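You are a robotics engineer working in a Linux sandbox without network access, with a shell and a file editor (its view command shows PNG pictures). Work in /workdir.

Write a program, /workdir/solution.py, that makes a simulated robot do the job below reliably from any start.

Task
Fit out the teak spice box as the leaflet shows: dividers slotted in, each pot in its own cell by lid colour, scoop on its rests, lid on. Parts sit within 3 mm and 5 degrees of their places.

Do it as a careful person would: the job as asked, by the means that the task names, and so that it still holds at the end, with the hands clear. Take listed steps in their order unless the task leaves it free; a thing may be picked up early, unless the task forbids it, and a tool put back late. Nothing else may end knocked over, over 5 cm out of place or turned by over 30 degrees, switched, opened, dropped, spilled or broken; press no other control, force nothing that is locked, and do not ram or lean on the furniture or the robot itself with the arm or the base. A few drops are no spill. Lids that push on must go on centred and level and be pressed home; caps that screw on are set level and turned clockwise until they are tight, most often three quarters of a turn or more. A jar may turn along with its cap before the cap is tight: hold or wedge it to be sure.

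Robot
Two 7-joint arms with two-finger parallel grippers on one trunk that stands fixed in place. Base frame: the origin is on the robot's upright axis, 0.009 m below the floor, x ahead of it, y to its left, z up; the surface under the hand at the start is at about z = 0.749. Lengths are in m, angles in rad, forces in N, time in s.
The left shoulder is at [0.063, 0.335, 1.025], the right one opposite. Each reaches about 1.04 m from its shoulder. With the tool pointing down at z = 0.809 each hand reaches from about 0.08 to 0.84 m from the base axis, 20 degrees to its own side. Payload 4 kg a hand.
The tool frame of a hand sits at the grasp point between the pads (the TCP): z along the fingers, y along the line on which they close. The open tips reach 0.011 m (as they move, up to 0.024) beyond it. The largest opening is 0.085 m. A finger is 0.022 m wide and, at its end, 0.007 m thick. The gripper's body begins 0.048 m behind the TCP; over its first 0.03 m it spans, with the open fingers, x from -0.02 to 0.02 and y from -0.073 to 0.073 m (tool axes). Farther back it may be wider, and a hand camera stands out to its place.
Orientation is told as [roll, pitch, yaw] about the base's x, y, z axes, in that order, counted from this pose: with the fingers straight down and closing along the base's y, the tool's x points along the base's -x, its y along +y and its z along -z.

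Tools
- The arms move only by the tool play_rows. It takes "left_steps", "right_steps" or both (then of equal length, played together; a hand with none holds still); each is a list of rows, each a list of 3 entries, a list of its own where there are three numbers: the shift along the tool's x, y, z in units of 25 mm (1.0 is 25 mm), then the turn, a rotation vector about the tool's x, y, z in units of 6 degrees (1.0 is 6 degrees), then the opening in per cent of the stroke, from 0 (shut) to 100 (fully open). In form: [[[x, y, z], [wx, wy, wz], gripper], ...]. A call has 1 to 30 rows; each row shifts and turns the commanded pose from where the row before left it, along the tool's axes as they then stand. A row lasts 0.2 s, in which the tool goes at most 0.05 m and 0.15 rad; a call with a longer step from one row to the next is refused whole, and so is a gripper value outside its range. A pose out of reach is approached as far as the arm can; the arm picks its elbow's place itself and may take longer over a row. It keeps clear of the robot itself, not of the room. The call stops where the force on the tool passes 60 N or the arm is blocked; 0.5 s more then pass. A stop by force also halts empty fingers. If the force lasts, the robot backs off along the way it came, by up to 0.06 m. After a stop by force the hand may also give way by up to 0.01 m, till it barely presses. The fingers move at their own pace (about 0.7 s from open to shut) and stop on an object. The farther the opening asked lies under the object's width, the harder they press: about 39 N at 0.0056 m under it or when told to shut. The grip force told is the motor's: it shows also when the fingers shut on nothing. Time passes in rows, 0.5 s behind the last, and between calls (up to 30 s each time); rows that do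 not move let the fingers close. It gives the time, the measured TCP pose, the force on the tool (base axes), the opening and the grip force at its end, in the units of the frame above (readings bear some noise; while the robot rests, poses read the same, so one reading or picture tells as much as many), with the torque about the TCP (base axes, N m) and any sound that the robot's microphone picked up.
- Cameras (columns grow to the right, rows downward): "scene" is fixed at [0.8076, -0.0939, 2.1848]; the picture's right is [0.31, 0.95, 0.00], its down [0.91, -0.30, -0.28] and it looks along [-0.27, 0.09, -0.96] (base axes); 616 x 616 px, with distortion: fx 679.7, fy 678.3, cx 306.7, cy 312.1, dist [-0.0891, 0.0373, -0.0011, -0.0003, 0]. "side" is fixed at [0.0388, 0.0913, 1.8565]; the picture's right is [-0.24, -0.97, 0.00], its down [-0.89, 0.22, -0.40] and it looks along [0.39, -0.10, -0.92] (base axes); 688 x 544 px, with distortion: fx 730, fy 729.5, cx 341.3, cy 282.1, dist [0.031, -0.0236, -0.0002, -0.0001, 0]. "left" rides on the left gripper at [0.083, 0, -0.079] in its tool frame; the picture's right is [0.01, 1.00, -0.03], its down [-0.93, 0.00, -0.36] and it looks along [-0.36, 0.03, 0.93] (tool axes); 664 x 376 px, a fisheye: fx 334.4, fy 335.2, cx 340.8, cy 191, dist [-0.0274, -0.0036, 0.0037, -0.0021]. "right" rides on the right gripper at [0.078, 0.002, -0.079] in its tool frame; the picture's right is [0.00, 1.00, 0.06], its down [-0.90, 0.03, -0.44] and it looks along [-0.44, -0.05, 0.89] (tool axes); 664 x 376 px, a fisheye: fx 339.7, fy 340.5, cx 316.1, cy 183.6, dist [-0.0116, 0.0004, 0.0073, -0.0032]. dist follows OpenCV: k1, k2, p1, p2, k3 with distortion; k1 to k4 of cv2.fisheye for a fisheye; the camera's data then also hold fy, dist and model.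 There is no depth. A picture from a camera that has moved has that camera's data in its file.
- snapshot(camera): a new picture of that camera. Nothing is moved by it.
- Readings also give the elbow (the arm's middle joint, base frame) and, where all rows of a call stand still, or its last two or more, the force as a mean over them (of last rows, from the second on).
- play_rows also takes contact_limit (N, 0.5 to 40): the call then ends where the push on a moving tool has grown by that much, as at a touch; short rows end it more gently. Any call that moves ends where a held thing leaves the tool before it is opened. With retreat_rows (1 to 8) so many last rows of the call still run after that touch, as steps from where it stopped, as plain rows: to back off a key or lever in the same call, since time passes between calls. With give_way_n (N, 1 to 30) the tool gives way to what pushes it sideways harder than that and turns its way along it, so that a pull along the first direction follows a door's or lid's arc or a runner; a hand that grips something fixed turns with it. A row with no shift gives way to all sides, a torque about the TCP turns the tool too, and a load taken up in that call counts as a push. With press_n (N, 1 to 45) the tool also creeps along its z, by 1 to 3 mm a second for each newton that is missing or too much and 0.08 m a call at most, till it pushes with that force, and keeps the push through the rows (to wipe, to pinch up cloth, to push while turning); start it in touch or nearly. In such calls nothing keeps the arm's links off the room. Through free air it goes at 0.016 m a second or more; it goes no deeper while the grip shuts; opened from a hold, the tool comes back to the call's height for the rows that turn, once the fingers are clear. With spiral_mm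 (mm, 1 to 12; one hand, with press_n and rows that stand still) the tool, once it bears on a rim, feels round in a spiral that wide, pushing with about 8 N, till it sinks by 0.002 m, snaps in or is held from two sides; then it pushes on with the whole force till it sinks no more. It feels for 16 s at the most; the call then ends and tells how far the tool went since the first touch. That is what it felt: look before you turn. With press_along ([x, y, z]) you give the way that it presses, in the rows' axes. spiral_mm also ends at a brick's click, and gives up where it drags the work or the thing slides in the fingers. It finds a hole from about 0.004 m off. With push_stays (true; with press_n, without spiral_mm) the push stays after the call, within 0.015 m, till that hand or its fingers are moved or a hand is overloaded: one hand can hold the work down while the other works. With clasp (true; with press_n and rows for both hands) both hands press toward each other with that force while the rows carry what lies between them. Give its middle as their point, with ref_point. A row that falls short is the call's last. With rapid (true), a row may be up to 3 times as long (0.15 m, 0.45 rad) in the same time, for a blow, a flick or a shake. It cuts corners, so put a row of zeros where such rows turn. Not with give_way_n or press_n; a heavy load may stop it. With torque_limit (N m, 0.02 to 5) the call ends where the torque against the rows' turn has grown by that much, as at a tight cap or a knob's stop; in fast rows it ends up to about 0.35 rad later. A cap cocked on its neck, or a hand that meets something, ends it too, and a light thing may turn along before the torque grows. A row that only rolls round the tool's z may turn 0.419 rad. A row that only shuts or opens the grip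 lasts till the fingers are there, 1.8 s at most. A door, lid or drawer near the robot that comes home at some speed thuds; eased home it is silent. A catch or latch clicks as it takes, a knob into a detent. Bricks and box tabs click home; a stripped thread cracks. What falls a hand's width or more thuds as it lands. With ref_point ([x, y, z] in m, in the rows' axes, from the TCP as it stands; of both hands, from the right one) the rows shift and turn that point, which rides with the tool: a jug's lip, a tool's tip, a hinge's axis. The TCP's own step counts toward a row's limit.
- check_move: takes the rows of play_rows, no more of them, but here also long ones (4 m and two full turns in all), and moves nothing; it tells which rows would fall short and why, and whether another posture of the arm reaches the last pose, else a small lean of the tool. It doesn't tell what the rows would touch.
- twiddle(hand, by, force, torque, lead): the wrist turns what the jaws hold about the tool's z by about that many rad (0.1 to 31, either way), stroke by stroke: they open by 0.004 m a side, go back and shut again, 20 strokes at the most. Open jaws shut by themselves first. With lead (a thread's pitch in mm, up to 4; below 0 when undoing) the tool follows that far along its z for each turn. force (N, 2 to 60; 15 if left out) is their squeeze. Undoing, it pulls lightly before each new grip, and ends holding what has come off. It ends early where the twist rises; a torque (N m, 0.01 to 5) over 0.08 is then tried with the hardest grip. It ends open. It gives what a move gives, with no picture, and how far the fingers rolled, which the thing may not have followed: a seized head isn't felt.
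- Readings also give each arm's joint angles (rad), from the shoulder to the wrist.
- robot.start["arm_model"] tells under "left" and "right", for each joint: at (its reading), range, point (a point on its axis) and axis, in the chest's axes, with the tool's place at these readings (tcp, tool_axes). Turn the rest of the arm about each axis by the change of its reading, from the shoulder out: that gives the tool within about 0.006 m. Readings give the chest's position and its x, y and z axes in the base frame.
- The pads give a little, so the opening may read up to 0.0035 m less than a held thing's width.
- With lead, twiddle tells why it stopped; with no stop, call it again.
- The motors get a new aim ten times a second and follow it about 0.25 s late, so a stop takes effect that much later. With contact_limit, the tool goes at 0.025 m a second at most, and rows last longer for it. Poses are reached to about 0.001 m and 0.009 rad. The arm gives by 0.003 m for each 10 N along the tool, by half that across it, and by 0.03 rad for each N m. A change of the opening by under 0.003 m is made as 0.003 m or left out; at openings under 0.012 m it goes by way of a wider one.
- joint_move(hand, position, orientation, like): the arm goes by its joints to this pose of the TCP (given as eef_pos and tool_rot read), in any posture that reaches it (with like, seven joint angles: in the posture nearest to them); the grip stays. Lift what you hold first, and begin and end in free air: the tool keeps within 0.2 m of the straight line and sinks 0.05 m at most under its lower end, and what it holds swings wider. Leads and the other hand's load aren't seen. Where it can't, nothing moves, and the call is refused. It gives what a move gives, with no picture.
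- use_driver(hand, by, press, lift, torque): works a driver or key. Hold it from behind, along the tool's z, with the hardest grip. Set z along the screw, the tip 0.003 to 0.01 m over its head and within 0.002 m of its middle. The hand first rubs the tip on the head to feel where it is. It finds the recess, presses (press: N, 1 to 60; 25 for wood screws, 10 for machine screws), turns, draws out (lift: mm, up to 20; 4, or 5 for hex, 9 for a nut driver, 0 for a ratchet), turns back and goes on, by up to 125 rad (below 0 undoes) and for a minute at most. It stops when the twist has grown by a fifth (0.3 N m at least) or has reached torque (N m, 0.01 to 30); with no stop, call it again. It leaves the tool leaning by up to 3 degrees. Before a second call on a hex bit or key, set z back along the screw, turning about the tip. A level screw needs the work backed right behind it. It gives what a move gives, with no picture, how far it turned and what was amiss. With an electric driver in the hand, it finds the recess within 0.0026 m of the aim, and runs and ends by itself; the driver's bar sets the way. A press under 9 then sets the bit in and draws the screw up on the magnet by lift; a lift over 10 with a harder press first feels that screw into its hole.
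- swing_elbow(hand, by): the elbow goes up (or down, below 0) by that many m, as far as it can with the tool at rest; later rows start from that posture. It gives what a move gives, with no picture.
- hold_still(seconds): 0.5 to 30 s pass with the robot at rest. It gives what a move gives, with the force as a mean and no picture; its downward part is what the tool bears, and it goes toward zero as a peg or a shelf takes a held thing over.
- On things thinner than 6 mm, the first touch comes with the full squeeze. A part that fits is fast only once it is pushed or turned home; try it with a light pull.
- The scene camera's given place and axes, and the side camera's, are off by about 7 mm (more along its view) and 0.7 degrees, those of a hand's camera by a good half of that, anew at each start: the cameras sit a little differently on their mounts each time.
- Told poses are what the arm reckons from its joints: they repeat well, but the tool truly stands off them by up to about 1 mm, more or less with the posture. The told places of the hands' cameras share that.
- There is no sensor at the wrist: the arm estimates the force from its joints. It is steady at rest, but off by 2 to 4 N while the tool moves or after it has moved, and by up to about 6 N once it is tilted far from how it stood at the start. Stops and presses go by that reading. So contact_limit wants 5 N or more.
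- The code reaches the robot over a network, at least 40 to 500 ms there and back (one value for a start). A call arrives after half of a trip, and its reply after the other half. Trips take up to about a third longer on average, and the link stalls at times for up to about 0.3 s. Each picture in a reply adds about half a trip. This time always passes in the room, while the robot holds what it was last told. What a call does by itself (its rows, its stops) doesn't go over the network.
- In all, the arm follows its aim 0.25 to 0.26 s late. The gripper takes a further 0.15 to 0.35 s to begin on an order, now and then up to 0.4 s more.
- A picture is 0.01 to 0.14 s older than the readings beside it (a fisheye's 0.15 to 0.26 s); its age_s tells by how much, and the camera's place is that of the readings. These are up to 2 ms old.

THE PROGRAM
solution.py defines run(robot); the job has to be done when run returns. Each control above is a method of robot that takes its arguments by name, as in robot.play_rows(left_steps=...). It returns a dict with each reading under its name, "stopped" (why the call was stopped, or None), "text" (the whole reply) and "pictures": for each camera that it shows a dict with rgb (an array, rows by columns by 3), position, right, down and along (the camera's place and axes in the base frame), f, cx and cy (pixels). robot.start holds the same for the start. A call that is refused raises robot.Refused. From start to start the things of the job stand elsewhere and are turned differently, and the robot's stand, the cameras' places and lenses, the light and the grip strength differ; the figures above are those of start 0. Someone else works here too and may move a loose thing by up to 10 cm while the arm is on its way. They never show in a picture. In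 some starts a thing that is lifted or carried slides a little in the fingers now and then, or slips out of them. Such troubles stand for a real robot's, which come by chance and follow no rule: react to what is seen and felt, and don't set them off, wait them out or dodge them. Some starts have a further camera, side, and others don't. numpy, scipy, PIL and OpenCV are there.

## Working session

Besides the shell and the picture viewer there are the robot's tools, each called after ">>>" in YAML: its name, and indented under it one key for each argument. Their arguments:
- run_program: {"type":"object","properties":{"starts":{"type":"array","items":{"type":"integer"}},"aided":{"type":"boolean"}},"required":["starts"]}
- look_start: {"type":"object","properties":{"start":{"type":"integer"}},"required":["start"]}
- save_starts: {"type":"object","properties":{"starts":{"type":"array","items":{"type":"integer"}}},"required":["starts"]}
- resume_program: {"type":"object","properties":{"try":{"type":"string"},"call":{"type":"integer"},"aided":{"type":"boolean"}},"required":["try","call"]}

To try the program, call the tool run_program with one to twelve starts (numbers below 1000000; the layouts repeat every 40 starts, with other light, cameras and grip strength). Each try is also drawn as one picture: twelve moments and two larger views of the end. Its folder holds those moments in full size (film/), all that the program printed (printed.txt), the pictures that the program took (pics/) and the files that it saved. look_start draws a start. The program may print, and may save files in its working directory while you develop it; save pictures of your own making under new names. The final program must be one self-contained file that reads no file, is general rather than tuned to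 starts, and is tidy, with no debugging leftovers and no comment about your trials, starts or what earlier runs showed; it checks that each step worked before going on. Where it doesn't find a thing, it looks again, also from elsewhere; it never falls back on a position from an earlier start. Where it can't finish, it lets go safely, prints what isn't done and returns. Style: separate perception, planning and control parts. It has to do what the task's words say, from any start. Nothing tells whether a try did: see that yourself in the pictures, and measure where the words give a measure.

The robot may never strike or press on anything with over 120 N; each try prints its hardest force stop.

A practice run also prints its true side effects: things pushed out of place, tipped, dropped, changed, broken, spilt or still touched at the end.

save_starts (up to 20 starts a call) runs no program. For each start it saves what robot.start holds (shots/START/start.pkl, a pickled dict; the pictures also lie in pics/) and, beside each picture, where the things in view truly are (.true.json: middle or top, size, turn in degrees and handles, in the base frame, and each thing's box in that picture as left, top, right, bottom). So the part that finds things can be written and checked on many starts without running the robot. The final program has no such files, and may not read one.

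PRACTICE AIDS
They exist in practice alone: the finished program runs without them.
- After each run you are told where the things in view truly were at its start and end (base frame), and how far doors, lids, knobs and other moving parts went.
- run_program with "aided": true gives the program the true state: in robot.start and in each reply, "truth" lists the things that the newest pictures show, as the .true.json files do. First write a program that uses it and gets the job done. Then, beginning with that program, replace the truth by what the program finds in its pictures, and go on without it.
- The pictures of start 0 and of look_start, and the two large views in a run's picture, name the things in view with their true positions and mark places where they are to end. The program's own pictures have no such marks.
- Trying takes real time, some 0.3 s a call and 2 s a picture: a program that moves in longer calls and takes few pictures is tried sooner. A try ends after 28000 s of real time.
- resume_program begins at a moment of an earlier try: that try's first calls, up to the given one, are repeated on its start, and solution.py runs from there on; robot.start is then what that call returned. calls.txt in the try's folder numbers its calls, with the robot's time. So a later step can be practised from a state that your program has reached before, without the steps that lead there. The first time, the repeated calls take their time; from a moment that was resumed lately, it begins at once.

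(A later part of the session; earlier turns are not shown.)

```bash
cd /workdir && ls -la . src src_v1 && wc -l src/*.py && cat src/a*.py src/b*.py
```

```text
.:
total 332
drwxr-xr-x 10 agent agent  4096 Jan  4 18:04 .
drwxr-xr-x 22 root  root   4096 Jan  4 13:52 ..
drwxr-xr-x  2 agent agent  4096 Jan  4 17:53 __pycache__
-rw-r--r--  1 agent agent  1927 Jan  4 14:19 ba.py
-rw-r--r--  1 agent agent  3975 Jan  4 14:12 base.py
-rw-r--r--  1 agent agent   293 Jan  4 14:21 cal0.pkl
-rw-r--r--  1 agent agent   576 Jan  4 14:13 dev.py
-rw-r--r--  1 agent agent  5467 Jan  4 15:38 devtail.py
-rw-r--r--  1 agent agent  1112 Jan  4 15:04 dump.py
-rw-r--r--  1 agent agent   461 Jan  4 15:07 ed.py
-rw-r--r--  1 agent agent   228 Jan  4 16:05 ends.py
-rw-r--r--  1 agent agent  1530 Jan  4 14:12 ex1.py
-rw-r--r--  1 agent agent  2675 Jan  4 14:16 ex2.py
-rw-r--r--  1 agent agent  1897 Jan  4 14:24 ex3.py
-rw-r--r--  1 agent agent  2451 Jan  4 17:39 exp_tail.py
-rw-r--r--  1 agent agent  5057 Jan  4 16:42 fake.py
-rw-r--r--  1 agent agent  1220 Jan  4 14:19 geo.py
-rw-r--r--  1 agent agent  1825 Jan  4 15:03 kin.py
-rw-r--r--  1 agent agent   282 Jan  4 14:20 leaf0.pkl
-rw-r--r--  1 agent agent  1401 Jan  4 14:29 lib.py
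-rw-r--r--  1 agent agent  1750 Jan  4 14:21 m1.py
-rw-r--r--  1 agent agent  3396 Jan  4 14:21 m2.py
-rw-r--r--  1 agent agent  3071 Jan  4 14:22 m3.py
-rw-r--r--  1 agent agent  4387 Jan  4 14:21 meas.py
-rwxr-xr-x  1 agent agent   155 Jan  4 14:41 mk.sh
-rw-r--r--  1 agent agent   703 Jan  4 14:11 mont.py
drwxr-xr-x  2 agent agent  4096 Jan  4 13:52 pics
-rw-r--r--  1 agent agent   553 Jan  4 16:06 pv.py
-rw-r--r--  1 agent agent  1234 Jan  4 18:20 q.py
-rw-r--r--  1 agent agent 22133 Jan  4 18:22 q2.py
-rw-r--r--  1 agent agent  2828 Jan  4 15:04 refine.py
-rw-r--r--  1 agent agent  2473 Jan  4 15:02 rp.py
drwxr-xr-x 46 agent agent  4096 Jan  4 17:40 runs
-rw-r--r--  1 agent agent  4005 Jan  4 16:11 sc.py
-rw-r--r--  1 agent agent   805 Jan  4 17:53 sd.py
drwxr-xr-x 46 agent agent  4096 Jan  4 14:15 shots
-rw-r--r--  1 agent agent  1466 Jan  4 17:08 slides.py
-rw-r--r--  1 agent agent   944 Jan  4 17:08 slips.py
-rw-r--r--  1 agent agent 85565 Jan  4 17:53 solution.py
drwxr-xr-x  2 agent agent  4096 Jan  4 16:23 src
drwxr-xr-x  2 agent agent  4096 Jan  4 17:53 src_v1
-rw-r--r--  1 agent agent  2101 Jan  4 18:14 st.py
drwxr-xr-x  3 agent agent  4096 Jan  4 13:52 start0
-rw-r--r--  1 agent agent   905 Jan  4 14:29 t1.py
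-rw-r--r--  1 agent agent  1863 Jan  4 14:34 t2.py
-rw-r--r--  1 agent agent  1877 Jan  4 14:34 t3.py
-rw-r--r--  1 agent agent  1598 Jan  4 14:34 t4.py
-rw-r--r--  1 agent agent   583 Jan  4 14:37 t5.py
-rw-r--r--  1 agent agent  1797 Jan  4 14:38 t6.py
-rw-r--r--  1 agent agent   454 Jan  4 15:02 t7.py
-rw-r--r--  1 agent agent   531 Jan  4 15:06 t8.py
-rw-r--r--  1 agent agent   460 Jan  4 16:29 t9.py
-rw-r--r--  1 agent agent  1067 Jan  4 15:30 tl.py
-rw-r--r--  1 agent agent  2095 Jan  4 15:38 tp.py
drwxr-xr-x  2 agent agent  4096 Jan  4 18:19 v

src:
total 116
drwxr-xr-x  2 agent agent  4096 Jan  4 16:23 .
drwxr-xr-x 10 agent agent  4096 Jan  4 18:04 ..
-rw-r--r--  1 agent agent  5055 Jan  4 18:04 a_geometry.py
-rw-r--r--  1 agent agent 11445 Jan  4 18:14 b_shapes.py
-rw-r--r--  1 agent agent  3126 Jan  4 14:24 c_view.py
-rw-r--r--  1 agent agent 11838 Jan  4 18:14 d_fit.py
-rw-r--r--  1 agent agent 15110 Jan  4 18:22 e_scene.py
-rw-r--r--  1 agent agent 11580 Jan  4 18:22 f_reach.py
-rw-r--r--  1 agent agent 15375 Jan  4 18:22 g_plan.py
-rw-r--r--  1 agent agent  6238 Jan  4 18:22 h_hand.py
-rw-r--r--  1 agent agent 17012 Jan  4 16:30 i_job.py

src_v1:
total 104
drwxr-xr-x  2 agent agent  4096 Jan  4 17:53 .
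drwxr-xr-x 10 agent agent  4096 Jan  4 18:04 ..
-rw-r--r--  1 agent agent  5038 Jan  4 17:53 a_geometry.py
-rw-r--r--  1 agent agent 10320 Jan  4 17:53 b_shapes.py
-rw-r--r--  1 agent agent  3126 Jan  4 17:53 c_view.py
-rw-r--r--  1 agent agent 10937 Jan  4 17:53 d_fit.py
-rw-r--r--  1 agent agent 10386 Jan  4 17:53 e_scene.py
-rw-r--r--  1 agent agent 10527 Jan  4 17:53 f_reach.py
-rw-r--r--  1 agent agent  7543 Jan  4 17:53 g_plan.py
-rw-r--r--  1 agent agent  5209 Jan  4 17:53 h_hand.py
-rw-r--r--  1 agent agent 17012 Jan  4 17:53 i_job.py
  147 src/a_geometry.py
  231 src/b_shapes.py
   66 src/c_view.py
  213 src/d_fit.py
  281 src/e_scene.py
  205 src/f_reach.py
  303 src/g_plan.py
  136 src/h_hand.py
  346 src/i_job.py
 1928 total
import functools
import itertools
import math
from dataclasses import dataclass, field, replace

import cv2
import numpy as np
from scipy.ndimage import gaussian_filter1d
from scipy.optimize import linear_sum_assignment
from scipy.spatial.transform import Rotation

MM = 0.001
DEG = math.pi / 180
EX, EY, EZ = np.eye(3)


# ======================================================================================
# Geometry: poses are 4 x 4 matrices
# ======================================================================================

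def pose(position=(0, 0, 0), axes=np.eye(3)):
    out = np.eye(4)
    out[:3, :3], out[:3, 3] = axes, position
    return out


def rotation(vector):
    return cv2.Rodrigues(np.array(vector, float))[0]


def rotation_vector(matrix):
    return Rotation.from_matrix(matrix[:3, :3]).as_rotvec()


def turned(vector):
    return pose(axes=rotation(vector))


def inverse(frame):
    return np.linalg.inv(frame)


def carry(frame, points):
    return np.asarray(points, float) @ frame[:3, :3].T + frame[:3, 3]


def nudged(frame, change):
    """The frame shifted by change[:3] and turned about its origin by change[3:6], in outer axes."""
    return pose(frame[:3, 3] + change[:3], rotation(change[3:6]) @ frame[:3, :3])


def difference(frame, origin):
    """The change that nudges origin to frame."""
    return np.r_[frame[:3, 3] - origin[:3, 3], rotation_vector(frame[:3, :3] @ origin[:3, :3].T)]


def separation(first, second):
    change = difference(first, second)
    return length(change[:3]), length(change[3:])


def raised(frame, height):
    return pose(height * EZ) @ frame


def at_height(frame, height):
    return raised(frame, height - frame[2, 3])


def length(vectors):
    return np.linalg.norm(vectors, axis=-1)


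def unit(vectors):
    return vectors / (length(vectors)[..., None] + 1e-12)


def heading(vector):
    return math.atan2(vector[1], vector[0])


def lean(frame):
    return math.acos(np.clip(frame[2, 2], -1, 1))


def swing(source, target):
    """The shortest turn from one direction to another, as a rotation vector."""
    axis = np.cross(source, target)
    return unit(axis) * math.atan2(length(axis), np.dot(source, target))


class Solids:
    """Boxes and cylinders (round about their own z), each given as (pose, half sizes, round)."""

    def __init__(self, items=()):
        self.items = list(items)
        self.frames = np.array([item[0] for item in self.items]).reshape(-1, 4, 4)
        self.half = np.array([item[1] for item in self.items]).reshape(-1, 1, 3)
        self.round = np.array([item[2] for item in self.items], bool).reshape(-1, 1)

    def __add__(self, other):
        return Solids(self.items + other.items)

    def placed(self, frame, scale=1.0):
        return Solids((frame @ pose(own[:3, 3] * scale, own[:3, :3]), half * scale, is_round)
                      for own, half, is_round in self.items)

    def near(self, point, radius):
        gaps = length(self.frames[:, :3, 3] - point) - length(self.half[:, 0])
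        return Solids(itertools.compress(self.items, gaps < radius))

    def skin(self):
        """Points on the solids' surfaces."""
        found = []
        for frame, half, is_round in self.items:
            counts = np.clip(np.ceil(half / (2.5 * MM)), 2, 7).astype(int)
            grid = np.stack(np.meshgrid(*[np.linspace(-1, 1, count) for count in counts]), -1).reshape(-1, 3)
            grid = grid[np.abs(grid).max(1) == 1]
            if is_round:
                grid[:, :2] = unit(grid[:, :2]) * np.abs(grid[:, :2]).max(1, keepdims=True)
            found.append(carry(frame, grid * half))
        return np.vstack(found)

    def _local(self, points):
        return (np.reshape(points, (1, -1, 3)) - self.frames[:, None, :3, 3]) @ self.frames[:, :3, :3]

    def distance(self, points):
        """From each point to the nearest solid; below zero inside one."""
        local = self._local(points)
        excess = np.abs(local) - self.half
        excess[..., 0] = np.where(self.round, length(local[..., :2]) - self.half[..., 0], excess[..., 0])
        excess[..., 1] = np.where(self.round, -1.0, excess[..., 1])
        return (length(np.maximum(excess, 0)) + np.minimum(excess.max(-1), 0)).min(0, initial=1.0)

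    def hide(self, eye, points, margin):
        """Which points the solids, grown by the margin, hide from the eye."""
        start, half = self._local(eye), self.half + margin
        way = self._local(points) - start + 1e-12
        enter = (-np.sign(way) * half - start) / way
        leave = (np.sign(way) * half - start) / way
        square = (way[..., :2] ** 2).sum(-1)
        middle = -(way * start)[..., :2].sum(-1) / square
        spread = middle ** 2 - ((start[..., :2] ** 2).sum(-1) - half[..., 0] ** 2) / square
        spread = np.where(self.round, np.sqrt(np.maximum(spread, 0)), np.inf)
        enter = np.maximum(np.maximum(enter.max(-1), middle - spread), 0)
        leave = np.minimum(np.minimum(leave.min(-1), middle + spread), 1)
        return (enter < leave).any(0)


# ======================================================================================
# Shapes of the parts (mm at scale 1; x away from the robot, y to its left, z up)
# ======================================================================================

PITCH = 62.0                    # from cell to cell
GRID_X = 16.45                  # middle of the cells
FLOOR, LEDGE, RIM = 10.9, 32.1, 43.0
TROUGH_X, SCOOP_AXIS_Z = -96.4, 44.2
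POT_HEIGHT, POT_RADIUS, CAP_FOOT, CAP_RADIUS = 63.0, 26.0, 44.9, 20.25
DIVIDER_HEIGHT, DIVIDER_HALF = 30.0, 2.65
HANDLE_RADIUS, BOWL_RADIUS = 6.45, 11.1
LID_HEIGHT, KNOB_TOP, KNOB_RADIUS = 48.0, 73.5, 13.2
MAT = 7.8 * MM                  # thickness of the mats on which the parts wait
SIGNS = (1, -1)
ALONG_Y = turned(-90 * DEG * EX)


@dataclass(eq=False)
class Shape:
    kind: str
    solids: Solids
    edges: np.ndarray           # rows of (middle, half extent) of short pieces of edge
    core: np.ndarray            # a line of such pieces through its inside
    barrels: list = field(default_factory=list)     # (pose, radius, from, to, pieces) of round sides

    def edges_from(self, eye):
        """The edges, with the outlines that the round sides show to this eye."""
        found = [self.edges]
        for frame, radius, low, high, pieces in self.barrels:
            local = carry(inverse(frame), eye) / MM
            spread = math.acos(min(1.0, radius / (length(local[:2]) + 1e-9)))
            for sign in SIGNS if spread > 0.5 else ():
                foot = rotation((heading(local) + sign * spread) * EZ)[:, 0] * radius
                found.append(line(carry(frame, foot + low * EZ), carry(frame, foot + high * EZ), pieces))
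        return np.vstack(found)


def block(xs, ys, zs):
    low, high = np.array([xs, ys, zs], float).T * MM
    return pose((low + high) / 2), np.abs(high - low) / 2, False


def drum(radius, low, high, frame=np.eye(4)):
    return frame @ pose((low + high) / 2 * MM * EZ), np.array([radius, radius, (high - low) / 2]) * MM, True


def line(start, end, pieces):
    start, span = np.multiply(start, MM), np.subtract(end, start) * MM
    shares = (np.arange(pieces)[:, None] + 0.5) / pieces
    return np.c_[start + span * shares, np.tile(0.35 * span / pieces, (pieces, 1))]


def ring(radius, height, pieces):
    angles = np.arange(pieces) * 2 * math.pi / pieces
    spokes = np.c_[np.cos(angles), np.sin(angles), 0 * angles] * radius
    return np.c_[spokes + height * EZ, np.cross(EZ, spokes) * 0.09] * MM


def rectangle(half_x, half_y, height, pieces):
    corners = [(half_x, half_y), (-half_x, half_y), (-half_x, -half_y), (half_x, -half_y)]
    return np.vstack([line((*corners[i - 1], height), (*corners[i], height), pieces) for i in range(4)])


def box_shape():
    side, back, wall, trough, front, groove = 121.35, 106.8, -73.9, -82.6, -110.2, 3.25
    solids = [block((-125.3, 125.3), (-140, 140), (0, FLOOR)), block((trough, wall), (-side, side), (0, RIM))]
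    edges = [rectangle(125.3, 139.9, LEDGE, 8), rectangle(125.3, 139.9, 2.9, 8), rectangle(117.3, 131.9, LEDGE, 6)]
    for sign, inner in zip(SIGNS, (back, front)):
        solids += [block((inner, sign * 116), (-130.5, 130.5), (0, RIM)),
                   block((-116, 116), (sign * side, sign * 130.5), (0, RIM)),
                   block((inner, sign * 125.3), (-140, 140), (0, LEDGE)),
                   block((-125.3, 125.3), (sign * side, sign * 140), (0, LEDGE)),
                   block((front, trough), (sign * 26.7, sign * 33.3), (0, 40))]
        edges += [line((x, sign * 40, RIM), (x, sign * 118, RIM), 4) for x in (front, trough)]
        edges += [line((front, sign * side, RIM), (trough, sign * side, RIM), 2)]
        for z in (RIM, FLOOR):
            edges += [line((x - 25, sign * side, z), (x + 25, sign * side, z), 3)
                      for x in GRID_X + PITCH * np.arange(-1, 2)]
            edges += [line((x, y - 25, z), (x, y + 25, z), 3)
                      for x in (back, wall) for y in sign * PITCH * np.array([0.5, 1.5])]
        lips = [(x, y + sign * groove) for x in (back, wall) for y in (-PITCH, 0, PITCH)]
        lips += [(GRID_X + x + sign * groove, y) for x in (-PITCH / 2, PITCH / 2) for y in (-side, side)]
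        edges += [line((*lip, FLOOR + 4), (*lip, RIM - 5), 2) for lip in lips]
        edges += [line((x - 2.5, sign * y, 45.2), (x + 2.5, sign * y, 45.2), 1)
                  for x in (front + 3, trough - 3) for y in (26.7, 33.3)]
    return Shape("box", Solids(solids), np.vstack(edges), line((0, -130, 5), (0, 130, 5), 9))


def divider_shape(kind, half, notches, notched_edge):
    face, edges = DIVIDER_HALF, []
    for z in (0, DIVIDER_HEIGHT):
        cuts = sorted([-half, half] + [y + 4.5 * sign for y in notches for sign in SIGNS if z == notched_edge])
        edges += [line((x, start, z), (x, end, z), round((end - start) / 14))
                  for x in (-face, face) for start, end in zip(cuts[::2], cuts[1::2])]
        edges += [line((-face, y, z), (face, y, z), 2 if abs(y) == half else 1) for y in cuts]
    for x, sign in itertools.product((-face, face), SIGNS):
        edges.append(line((x, sign * half, 3), (x, sign * half, DIVIDER_HEIGHT), 2))
        edges += [line((x, y + sign * 3.2, 15), (x, y + sign * 3.2, 3 + 0.8 * notched_edge), 2) for y in notches]
        edges += [line((x, y, 15), (x, y + sign * 2.5, 15), 1) for y in notches]
    solids = Solids([block((-face, face), (-half, half), (0, DIVIDER_HEIGHT))])
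    return Shape(kind, solids, np.vstack(edges), line((0, -half, 15), (0, half, 15), 20))


def pot_shape():
    edges = [ring(19.5, POT_HEIGHT, 32), ring(CAP_RADIUS, CAP_FOOT, 24), ring(25.5, 35.4, 28), ring(25.3, 3.3, 24)]
    solids = Solids([drum(CAP_RADIUS, 35.3, POT_HEIGHT), drum(25.3, 2.5, 35.3)])
    barrels = [(pose(), CAP_RADIUS, CAP_FOOT, POT_HEIGHT, 4), (pose(), 25.4, 4, 34, 7)]
    return Shape("pot", solids, np.vstack(edges), line((0, 0, 0), (0, 0, POT_HEIGHT), 7), barrels)


def chain(points):
    return np.vstack([line(start, end, 1) for start, end in zip(points, points[1:])])


def scoop_shape():
    lip, butt, inner, mouth = -66.0, 64.4, 9.0, 20.0
    arc = np.array([(math.cos(angle), 0, math.sin(angle)) for angle in np.linspace(0, math.pi, 13)])
    edges = [chain(lip * EY - BOWL_RADIUS * arc[::2]), chain(inner * arc + (lip + mouth * arc[:, 2:]) * EY),
             chain(3.7 * arc[::3] + butt * EY)]
    solids = [drum(HANDLE_RADIUS, -45, 61, ALONG_Y), drum(BOWL_RADIUS, -45.7, -44.2, ALONG_Y),
              block((-5, 5), (lip, -45), (1 - BOWL_RADIUS, -inner))]
    for sign in SIGNS:
        edges += [line((sign * 7, -38.7, 0), (sign * 10.3, -43.2, 0), 2), line((sign * 6, 62, 0), (sign * 4, 64, 0), 1)]
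        solids.append(block((sign * inner, sign * BOWL_RADIUS), (lip, -45), (-6, 0)))
    barrels = [(ALONG_Y, HANDLE_RADIUS, -36, 60, 12), (ALONG_Y, BOWL_RADIUS, -60, -46, 3)]
    return Shape("scoop", Solids(solids), np.vstack(edges), line((0, -65, 0), (0, 65, 0), 9), barrels)


def lid_shape():
    edges = [rectangle(x, y, z, 11) for x, y in ((126.0, 141.0), (118.95, 133.8)) for z in (0, LID_HEIGHT)]
    solids = [block((-119, 119), (-12.7, 12.7), (45, 47.8)), drum(KNOB_RADIUS, 52, KNOB_TOP)]
    for sign in SIGNS:
        edges.append(line((-118, sign * 12.7, 47.8), (118, sign * 12.7, 47.8), 14))
        solids += [block((sign * 118.95, sign * 126), (-141, 141), (0, LID_HEIGHT)),
                   block((-126, 126), (sign * 133.8, sign * 141), (0, LID_HEIGHT))]
    return Shape("lid", Solids(solids), np.vstack(edges), line((-126, 0, 46), (126, 0, 46), 9))


def leaflet_shape():
    """The sheet, with x upward on it, and the outline of its drawing of the filled box."""
    sheet = [(0, 211, 0), (0, -211, 0), (300.5, -211, 0), (300.5, 211, 0)]
    drawing = [(158.8, -21.8, 0), (151.5, -86.1, 0), (98.2, -78.7, 0), (105.8, -14.4, 0)]
    edges = [line(corners[i - 1], corners[i], pieces) for corners, pieces in ((sheet, 12), (drawing, 4))
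             for i in range(4)]
    solids = Solids([block((0, 300), (-211, 211), (-30, -1))])
    return Shape("leaflet", solids, np.vstack(edges), line((0, 0, 0), (300, 0, 0), 5))


BOX, POT, SCOOP, LID, LEAFLET = box_shape(), pot_shape(), scoop_shape(), lid_shape(), leaflet_shape()
SHORT = divider_shape("short divider", 93.6, (-PITCH / 2, PITCH / 2), DIVIDER_HEIGHT)
LONG = divider_shape("long divider", 124.6, (-PITCH, 0, PITCH), 0)
DIVIDERS = (SHORT, LONG)
KIT = {LID: 1, POT: 12, LONG: 2, SHORT: 3, SCOOP: 1}

LIGHT_WOOD = (195, 152, 98)     # dividers and scoop
LID_COLOURS = {"black": (68, 66, 66), "blue": (68, 108, 185), "brown": (132, 90, 64), "green": (65, 135, 68),
               "grey": (165, 163, 163), "orange": (235, 128, 42), "pink": (232, 158, 175), "purple": (120, 78, 152),
               "red": (205, 52, 48), "teal": (52, 145, 145), "white": (240, 238, 238), "yellow": (240, 210, 45)}


@dataclass(eq=False)
class Thing:
    shape: Shape
    frame: np.ndarray
    scale: float
    colour: np.ndarray = None
    label: str = ""

    @property
    def middle(self):
        return self.core().mean(0)

    def core(self):
        return carry(self.frame, self.shape.core[:, :3] * self.scale)

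    def solids(self):
        return self.shape.solids.placed(self.frame, self.scale)

    def points(self, local_mm):
        return carry(self.frame, np.multiply(local_mm, MM * self.scale))

    def lowest(self):
        return self.solids().skin()[:, 2].min()

    def swatch(self):
        """Points where the part's own colour shows from above: that of a pot's lid, or that of the wood."""
        if self.shape is POT:
            rings = [(13, 64), (17, 64)] if lean(self.frame) < 50 * DEG else [(21.2, 50), (21.2, 58)]
            points = self.points(np.vstack([ring(*size, 24) for size in rings])[:, :3] / MM)
            return points[~self.solids().hide(self.middle + 100 * EZ, points, 0.0)]
        columns = self.core()[1:-1, None] + np.arange(18)[:, None] * MM * EZ
        outside = self.solids().distance(columns).reshape(columns.shape[:2]) > 0
        return columns[np.arange(len(columns)), outside.argmax(1)]

    def rolled(self, angle):
        """A copy, turned about the y axis through its middle."""
        middle = pose(carry(inverse(self.frame), self.middle))
        return replace(self, frame=self.frame @ middle @ turned(angle * EY) @ inverse(middle))


def solids_of(things):
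    return Solids(item for thing in things for item in thing.solids().items)


STROKE = 0.085
FINGERS_DOWN = np.diag([-1.0, 1.0, -1.0])


def tool_axes(angles):
    return Rotation.from_euler("xyz", angles).as_matrix() @ FINGERS_DOWN


def tip_reach(opening):
    """How far the finger tips stand beyond the TCP; they swing on links."""
    return math.sqrt(0.0575 ** 2 - (opening / 2 - 0.0057) ** 2) - 0.033


def finger_solids(opening):
    inner, tip, solids = opening / 2 / MM, tip_reach(opening) / MM, []
    for sign in SIGNS:
        solids += [block((-11, 11), (sign * inner, sign * (inner + 7)), (tip - 38, tip)),
                   block((-9, 9), (sign * inner, sign * (inner + 12.5)), (tip - 38, tip - 10)),
                   block((-17, 17), (sign * inner, sign * (inner + 32)), (-48, tip - 38))]
    return Solids(solids)


WRIST_SOLIDS = Solids([block((-20, 20), (-73, 73), (-78, -48)), drum(45, -330, -78),
                       block((40, 105), (-25, 25), (-115, -65))])
OPEN_HAND = (WRIST_SOLIDS + finger_solids(STROKE)).skin()[::3]
```

```bash
cd /workdir && cat src/c*.py src/d*.py
```

```text
# ======================================================================================
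# Perception: pictures
# ======================================================================================

def camera_frame(picture):
    left, _, right = np.linalg.svd(np.array([picture["right"], picture["down"], picture["along"]], float).T)
    return pose(picture["position"], left @ right)


class View:
    """A picture with its camera's pose and lens, and the parts of the robot that stand in its way."""

    def __init__(self, picture, camera, blockers, correction):
        self.camera, self.blockers = camera, blockers
        self.rgb = np.asarray(picture["rgb"], np.float32)
        self.frame = camera_frame(picture) @ correction
        self.focal = np.array([picture["f"], picture.get("fy", picture["f"])])
        self.centre = np.array([picture["cx"], picture["cy"]])
        self.fisheye = picture.get("model") == "fisheye"
        self.distortion = np.array(picture.get("dist", np.zeros(5)))

    @property
    def eye(self):
        return self.frame[:3, 3]

    def lens(self, local):
        """Pixels of points given in the camera's own axes."""
        x, y, z = np.moveaxis(local, -1, 0)
        k = self.distortion
        if self.fisheye:
            radius = np.hypot(x, y) + 1e-12
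            angle = np.arctan2(radius, z)
            gain = angle * np.polyval([k[3], k[2], k[1], k[0], 1], np.minimum(angle ** 2, 1.7)) / radius
            across, down = x * gain, y * gain
        else:
            x, y = x / np.maximum(z, 1e-3), y / np.maximum(z, 1e-3)
            square = np.minimum(x * x + y * y, 1.0)
            gain = np.polyval([k[4], k[1], k[0], 1], square)
            across = x * gain + 2 * k[2] * x * y + k[3] * (square + 2 * x * x)
            down = y * gain + k[2] * (square + 2 * y * y) + 2 * k[3] * x * y
        return np.stack([across, down], -1) * self.focal + self.centre

    def pixels(self, points):
        return self.lens(carry(inverse(self.frame), points))

    def holds(self, pixels, border=5):
        inside = ((pixels > border) & (pixels < np.array(self.rgb.shape[1::-1]) - 1 - border)).all(-1)
        return inside & (length((pixels - self.centre) / self.focal) < 0.97)

    def sees(self, points, others=Solids()):
        return self.holds(self.pixels(points)) & ~(self.blockers + others).hide(self.eye, points, 0.5 * MM)

    def colours(self, pixels, interpolation=cv2.INTER_LINEAR):
        grid = np.atleast_3d(pixels.reshape(len(pixels), -1, 2)).astype(np.float32)
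        found = cv2.remap(self.rgb, grid, None, interpolation, borderMode=cv2.BORDER_REPLICATE)
        return found.reshape(pixels.shape[:-1] + (3,))

    def flattened(self, points):
        """The picture laid on a grid of points, and where on the grid it tells something."""
        pixels = self.pixels(points)
        coarse = points[::6, ::6]
        hidden = self.blockers.hide(self.eye, coarse, 3 * MM).reshape(coarse.shape[:2])
        hidden = hidden.repeat(6, 0).repeat(6, 1)[:points.shape[0], :points.shape[1]]
        return self.colours(pixels), self.holds(pixels) & ~hidden


# ======================================================================================
# Perception: laying the shapes' edges on the edges in pictures
# ======================================================================================

class Play:
    """A freedom that things or views share: spreads of shift and turn (in own axes, about a pivot) and of size."""

    def __init__(self, members, shift, turn, size=0.0, pivot=np.eye(4)):
        self.members, self.pivot, self.used = members, pivot, np.zeros(7)
        self.spread = np.r_[np.broadcast_to(shift, 3) * MM, np.broadcast_to(turn, 3) * DEG, size]

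    def slopes(self, member, points, pull):
        if member not in self.members:
            return np.zeros((len(points), 7))
        pivot = member.frame @ self.pivot
        arm, pull = carry(inverse(pivot), points), pull @ pivot[:3, :3]
        return np.c_[pull, np.cross(arm, pull), (arm * pull).sum(1)] * self.spread

    def use(self, change):
        self.used += change
        step = change * self.spread
        for member in self.members:
            member.frame = member.frame @ self.pivot @ nudged(pose(), step) @ inverse(self.pivot)
            if step[6]:
                member.scale *= 1 + step[6]


def visible_edges(thing, view, others):
    edges = thing.shape.edges_from(carry(inverse(thing.frame), view.eye) / thing.scale) * thing.scale
    points, extents = carry(thing.frame, edges[:, :3]), edges[:, 3:] @ thing.frame[:3, :3].T
    seen = view.sees(points, others) & ~thing.solids().hide(view.eye, points, -0.3 * MM)
    seen &= length(np.cross(unit(extents), unit(points - view.eye))) > 0.15
    return points[seen], extents[seen]


class Trace:
    """For each visible piece of a thing's edges, the picture's edges beside it: offsets in pixels and strengths."""

    PEAKS = 8

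    def __init__(self, thing, view, points, extents, plays, reach):
        self.thing, self.view, self.points, self.extents = thing, view, points, extents
        centres = view.pixels(points)
        alongs = view.pixels(points + extents) - centres
        normals = unit(alongs)[:, ::-1] * [1, -1]
        pull = ((view.pixels(points + 1e-5 * np.eye(3)[:, None]) - centres) * normals).sum(-1).T / 1e-5
        self.slopes = np.hstack([play.slopes(thing, points, pull) - play.slopes(view, points, pull) for play in plays])
        self.offsets, self.strengths = self._peaks(centres, alongs, normals, reach)
        gaps = centres[None] - centres[:, None]
        across = np.abs((gaps * normals[:, None]).sum(-1))
        distinct = length(np.cross(points[None] - points[:, None], unit(extents)[:, None])) > 1.5 * MM
        crowded = (np.abs(normals @ normals.T) > 0.95) & (length(gaps) < 14) & (across < 3.5) & distinct
        self.blur = np.where(crowded.any(1), 2.0, 1.0)

    def _peaks(self, centres, alongs, normals, reach):
        steps = np.arange(-reach - 2, reach + 2.1, 0.5)
        strip = steps[:, None, None] * normals[:, None, None] + np.linspace(-1, 1, 5)[:, None] * alongs[:, None, None]
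        profile = self.view.colours(centres[:, None, None] + strip, cv2.INTER_CUBIC).mean(2)
        contrast, slope = (2 * length(gaussian_filter1d(levels, 1.2, axis=1, order=1))
                           for levels in (profile, np.abs(profile) ** 1.5))     # edges blur partly in linear light
        before, here, after = slope[:, :-2], slope[:, 1:-1], slope[:, 2:]
        offsets = steps[1:-1] + np.clip(0.25 * (before - after) / np.minimum(before - 2 * here + after, -1e-6), -1, 1)
        strengths = ((here >= before) & (here > after)) * (contrast ** 2 / (contrast ** 2 + 3 * contrast + 16))[:, 1:-1]
        strengths[:, :2] = strengths[:, -2:] = 0
        best = np.argsort(-strengths, 1)[:, :self.PEAKS]
        return np.take_along_axis(offsets, best, 1), np.take_along_axis(strengths, best, 1)


class Match:
    """The traces of things in views as one linear problem in the plays."""

    WORTH = 2.0     # of a piece of edge that is found, against the use of the plays

    def __init__(self, things, views, plays, others, reach):
        self.plays, self.traces = plays, []
        for thing, view in itertools.product(things, views):
            in_the_way = solids_of(other for other in {*things, *others} if other is not thing)
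            points, extents = visible_edges(thing, view, in_the_way)
            if len(points):
                self.traces.append(Trace(thing, view, points, extents, plays, reach))
        self.used = np.concatenate([play.used for play in plays])
        self.change = np.zeros(len(self.used))
        if self.traces:
            self.slopes, self.offsets, self.strengths, self.blur = (
                np.concatenate([getattr(trace, name) for trace in self.traces]).astype(np.float32)
                for name in ("slopes", "offsets", "strengths", "blur"))

    @staticmethod
    def _agreement(trace, changes, width):
        misses = trace.offsets - (changes.astype(np.float32) @ trace.slopes.T)[..., None]
        return trace.strengths * np.exp(-0.5 * np.minimum((misses / (width * trace.blur[:, None])) ** 2, 50))

    def _score(self, changes, width):
        found = self._agreement(self, changes, width).max(-1) / self.blur
        return self.WORTH * found.sum(-1) - 0.5 * ((changes + self.used) ** 2).sum(-1)

    def _improved(self, changes, width):
        agreement = self._agreement(self, changes, width)
        aims = self.offsets[np.arange(len(self.offsets)), agreement.argmax(-1)]
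        weighted = self.slopes.T * (self.WORTH * agreement.max(-1) / (width * self.blur) ** 2)[:, None].astype(float)
        self.information = weighted @ self.slopes + np.eye(len(self.used))
        return np.linalg.solve(self.information, weighted @ aims[..., None] - self.used[:, None])[..., 0]

    def solve(self, widths, guesses=0):
        if not self.traces:
            return
        changes = np.vstack([self.change, np.random.default_rng(0).normal(0, 1.1, (guesses, len(self.used)))])
        for width in widths:
            kept = min(40, (2 * len(changes) + 1) // 3)
            changes = self._improved(changes[np.argsort(-self._score(changes, width))[:kept]], width)
        self.change = changes[self._score(changes, widths[-1]).argmax()]
        for play, change in zip(self.plays, self.change.reshape(-1, 7)):
            play.use(change)

    def found(self, thing, view=None):
        """How well each visible piece of the thing's edges is found, from 0 to 1."""
        return np.concatenate([[]] + [self._agreement(trace, self.change, 0.8).max(-1) for trace in self.traces
                                      if trace.thing is thing and view in (None, trace.view)])

    def support(self, thing, view=None):
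        found = self.found(thing, view)
        return found.sum() / (len(found) + 3)


def fit(things, views, plays, others=(), reach=12):
    """Uses the plays so that the things' edges, now up to reach pixels off, lie on those in the views."""
    while reach > 3:
        widths = np.geomspace(max(2.0, reach / 6), max(1.0, reach / 20), 7)
        Match(things, views, plays, others, reach).solve(widths, guesses=600)
        reach = 10 if reach > 20 else 3
    for widths in ((1.5, 1.2, 1.0, 0.8), (0.8, 0.7, 0.6, 0.6)):
        match = Match(things, views, plays, others, 3)
        match.solve(widths)
    return match


def outline(thing):
    """The edges by which a thing is sought from above, as points from its middle and extents."""
    edges = thing.shape.edges_from(10 * thing.frame[2, :3]) * thing.scale
    points, extents = carry(thing.frame, edges[:, :3]), edges[:, 3:] @ thing.frame[:3, :3].T
    kept = ~thing.solids().hide(thing.middle + 100 * EZ, points, -0.3 * MM) & (np.abs(unit(extents)[:, 2]) < 0.9)
    if thing.shape is POT and math.sin(lean(thing.frame)) < 0.1:
        kept &= points[:, 2] > points[:, 2].max() - MM
    return points[kept] - thing.middle, extents[kept]


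def shade_gap(colours, known):
    """How far colours are from the known one in more or less light."""
    known = np.asarray(known, np.float32)
    return length(colours - np.clip(colours @ known / (known @ known), 0.55, 1.3)[..., None] * known)


def likeness(colours, palette):
    """From 1 for a colour of the palette to 0 for one that is far from all of them."""
    return np.clip(1.4 - np.min([shade_gap(colours, known) for known in palette], 0) / 30, 0, 1)


class Chart:
    """What views show on level planes round a centre, for sweeping a shape over them."""

    COLOUR_WEIGHT = 0.2

    def __init__(self, views, centre, half, cell):
        self.views, self.cell = views, cell
        count = np.ceil(np.broadcast_to(half, 2) / cell).astype(int)
        self.grid = centre[:2] + (np.moveaxis(np.indices(2 * count + 1), 0, -1) - count) * cell
        self.planes = functools.cache(self._planes)

    def _planes(self, height, palette):
        """At each cell the strength of an edge, as a vector at twice the angle of its normal, and a likeness."""
        total, seen_by = 0.0, 0.0
        for view in self.views:
            image, seen = view.flattened(np.dstack([self.grid, np.full(self.grid.shape[:2], height)]))
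            along_x, along_y = (cv2.Sobel(image, -1, dx, 1 - dx) / 8 for dx in (0, 1))
            doubled = np.dstack([(along_x ** 2 - along_y ** 2).sum(-1), (2 * along_x * along_y).sum(-1)])
            size = length(doubled)[..., None]
            alike = likeness(image, palette) if palette else 0 * size
            total += np.dstack([doubled / (size + 12 * np.sqrt(size) + 30), alike]) * seen[..., None]
            seen_by += seen
        mean = (total / np.maximum(seen_by, 0.7 * len(self.views))[..., None]).astype(np.float32)
        mean[..., :2] -= 0.7 * cv2.blur(mean[..., :2], (13, 13))
        return np.moveaxis(mean, -1, 0)

    def sweep(self, thing, turns, count, apart, palette=()):
        """Yields the best places for the thing at its height, turned by any of the angles, as (score, thing)."""
        middle, (rows, columns) = thing.middle, self.grid.shape[:2]
        edges, extents = outline(thing)
        spots = thing.swatch()[::2] - middle if palette else edges[:0]
        points = np.vstack([edges, edges, spots])
        margin = math.ceil(length(points).max() / self.cell) + 1
        heights = np.round((points[:, 2] + middle[2]) / (2 * MM)) * 2 * MM
        padded = {height: np.pad(self.planes(height, palette), ((0, 0), (margin, margin), (margin, margin)))
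                  for height in set(heights)}
        planes = [padded[height][min(index // len(edges), 2)] for index, height in enumerate(heights)]
        best, best_turn = np.full((rows, columns), -1.0, np.float32), np.zeros((rows, columns))
        for turn in turns:
            cells = np.round(points @ rotation(turn * EZ)[:2].T / self.cell).astype(int) + margin
            angles = 2 * (np.arctan2(extents[:, 1], extents[:, 0]) + turn)
            shares = np.r_[np.r_[np.cos(angles), np.sin(angles)] / -len(edges),
                           [self.COLOUR_WEIGHT / len(spots) for _ in spots]]
            score = np.zeros((rows, columns), np.float32)
            for plane, (row, column), share in zip(planes, cells.tolist(), shares.tolist()):
                cv2.scaleAdd(plane[row:row + rows, column:column + columns], share, score, score)
            best_turn[score > best] = turn
            best = np.maximum(best, score)
        for _ in range(count):
            cell = np.unravel_index(best.argmax(), best.shape)
            frame = pose([*self.grid[cell], middle[2]], rotation(best_turn[cell] * EZ)) @ pose(-middle) @ thing.frame
            yield float(best[cell]), replace(thing, frame=frame)
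            own_axes = rotation((heading(frame[:3, 1]) - math.pi / 2) * EZ)[:2, :2]
            best[length((self.grid - self.grid[cell]) @ own_axes / apart) < 1] = -1
```

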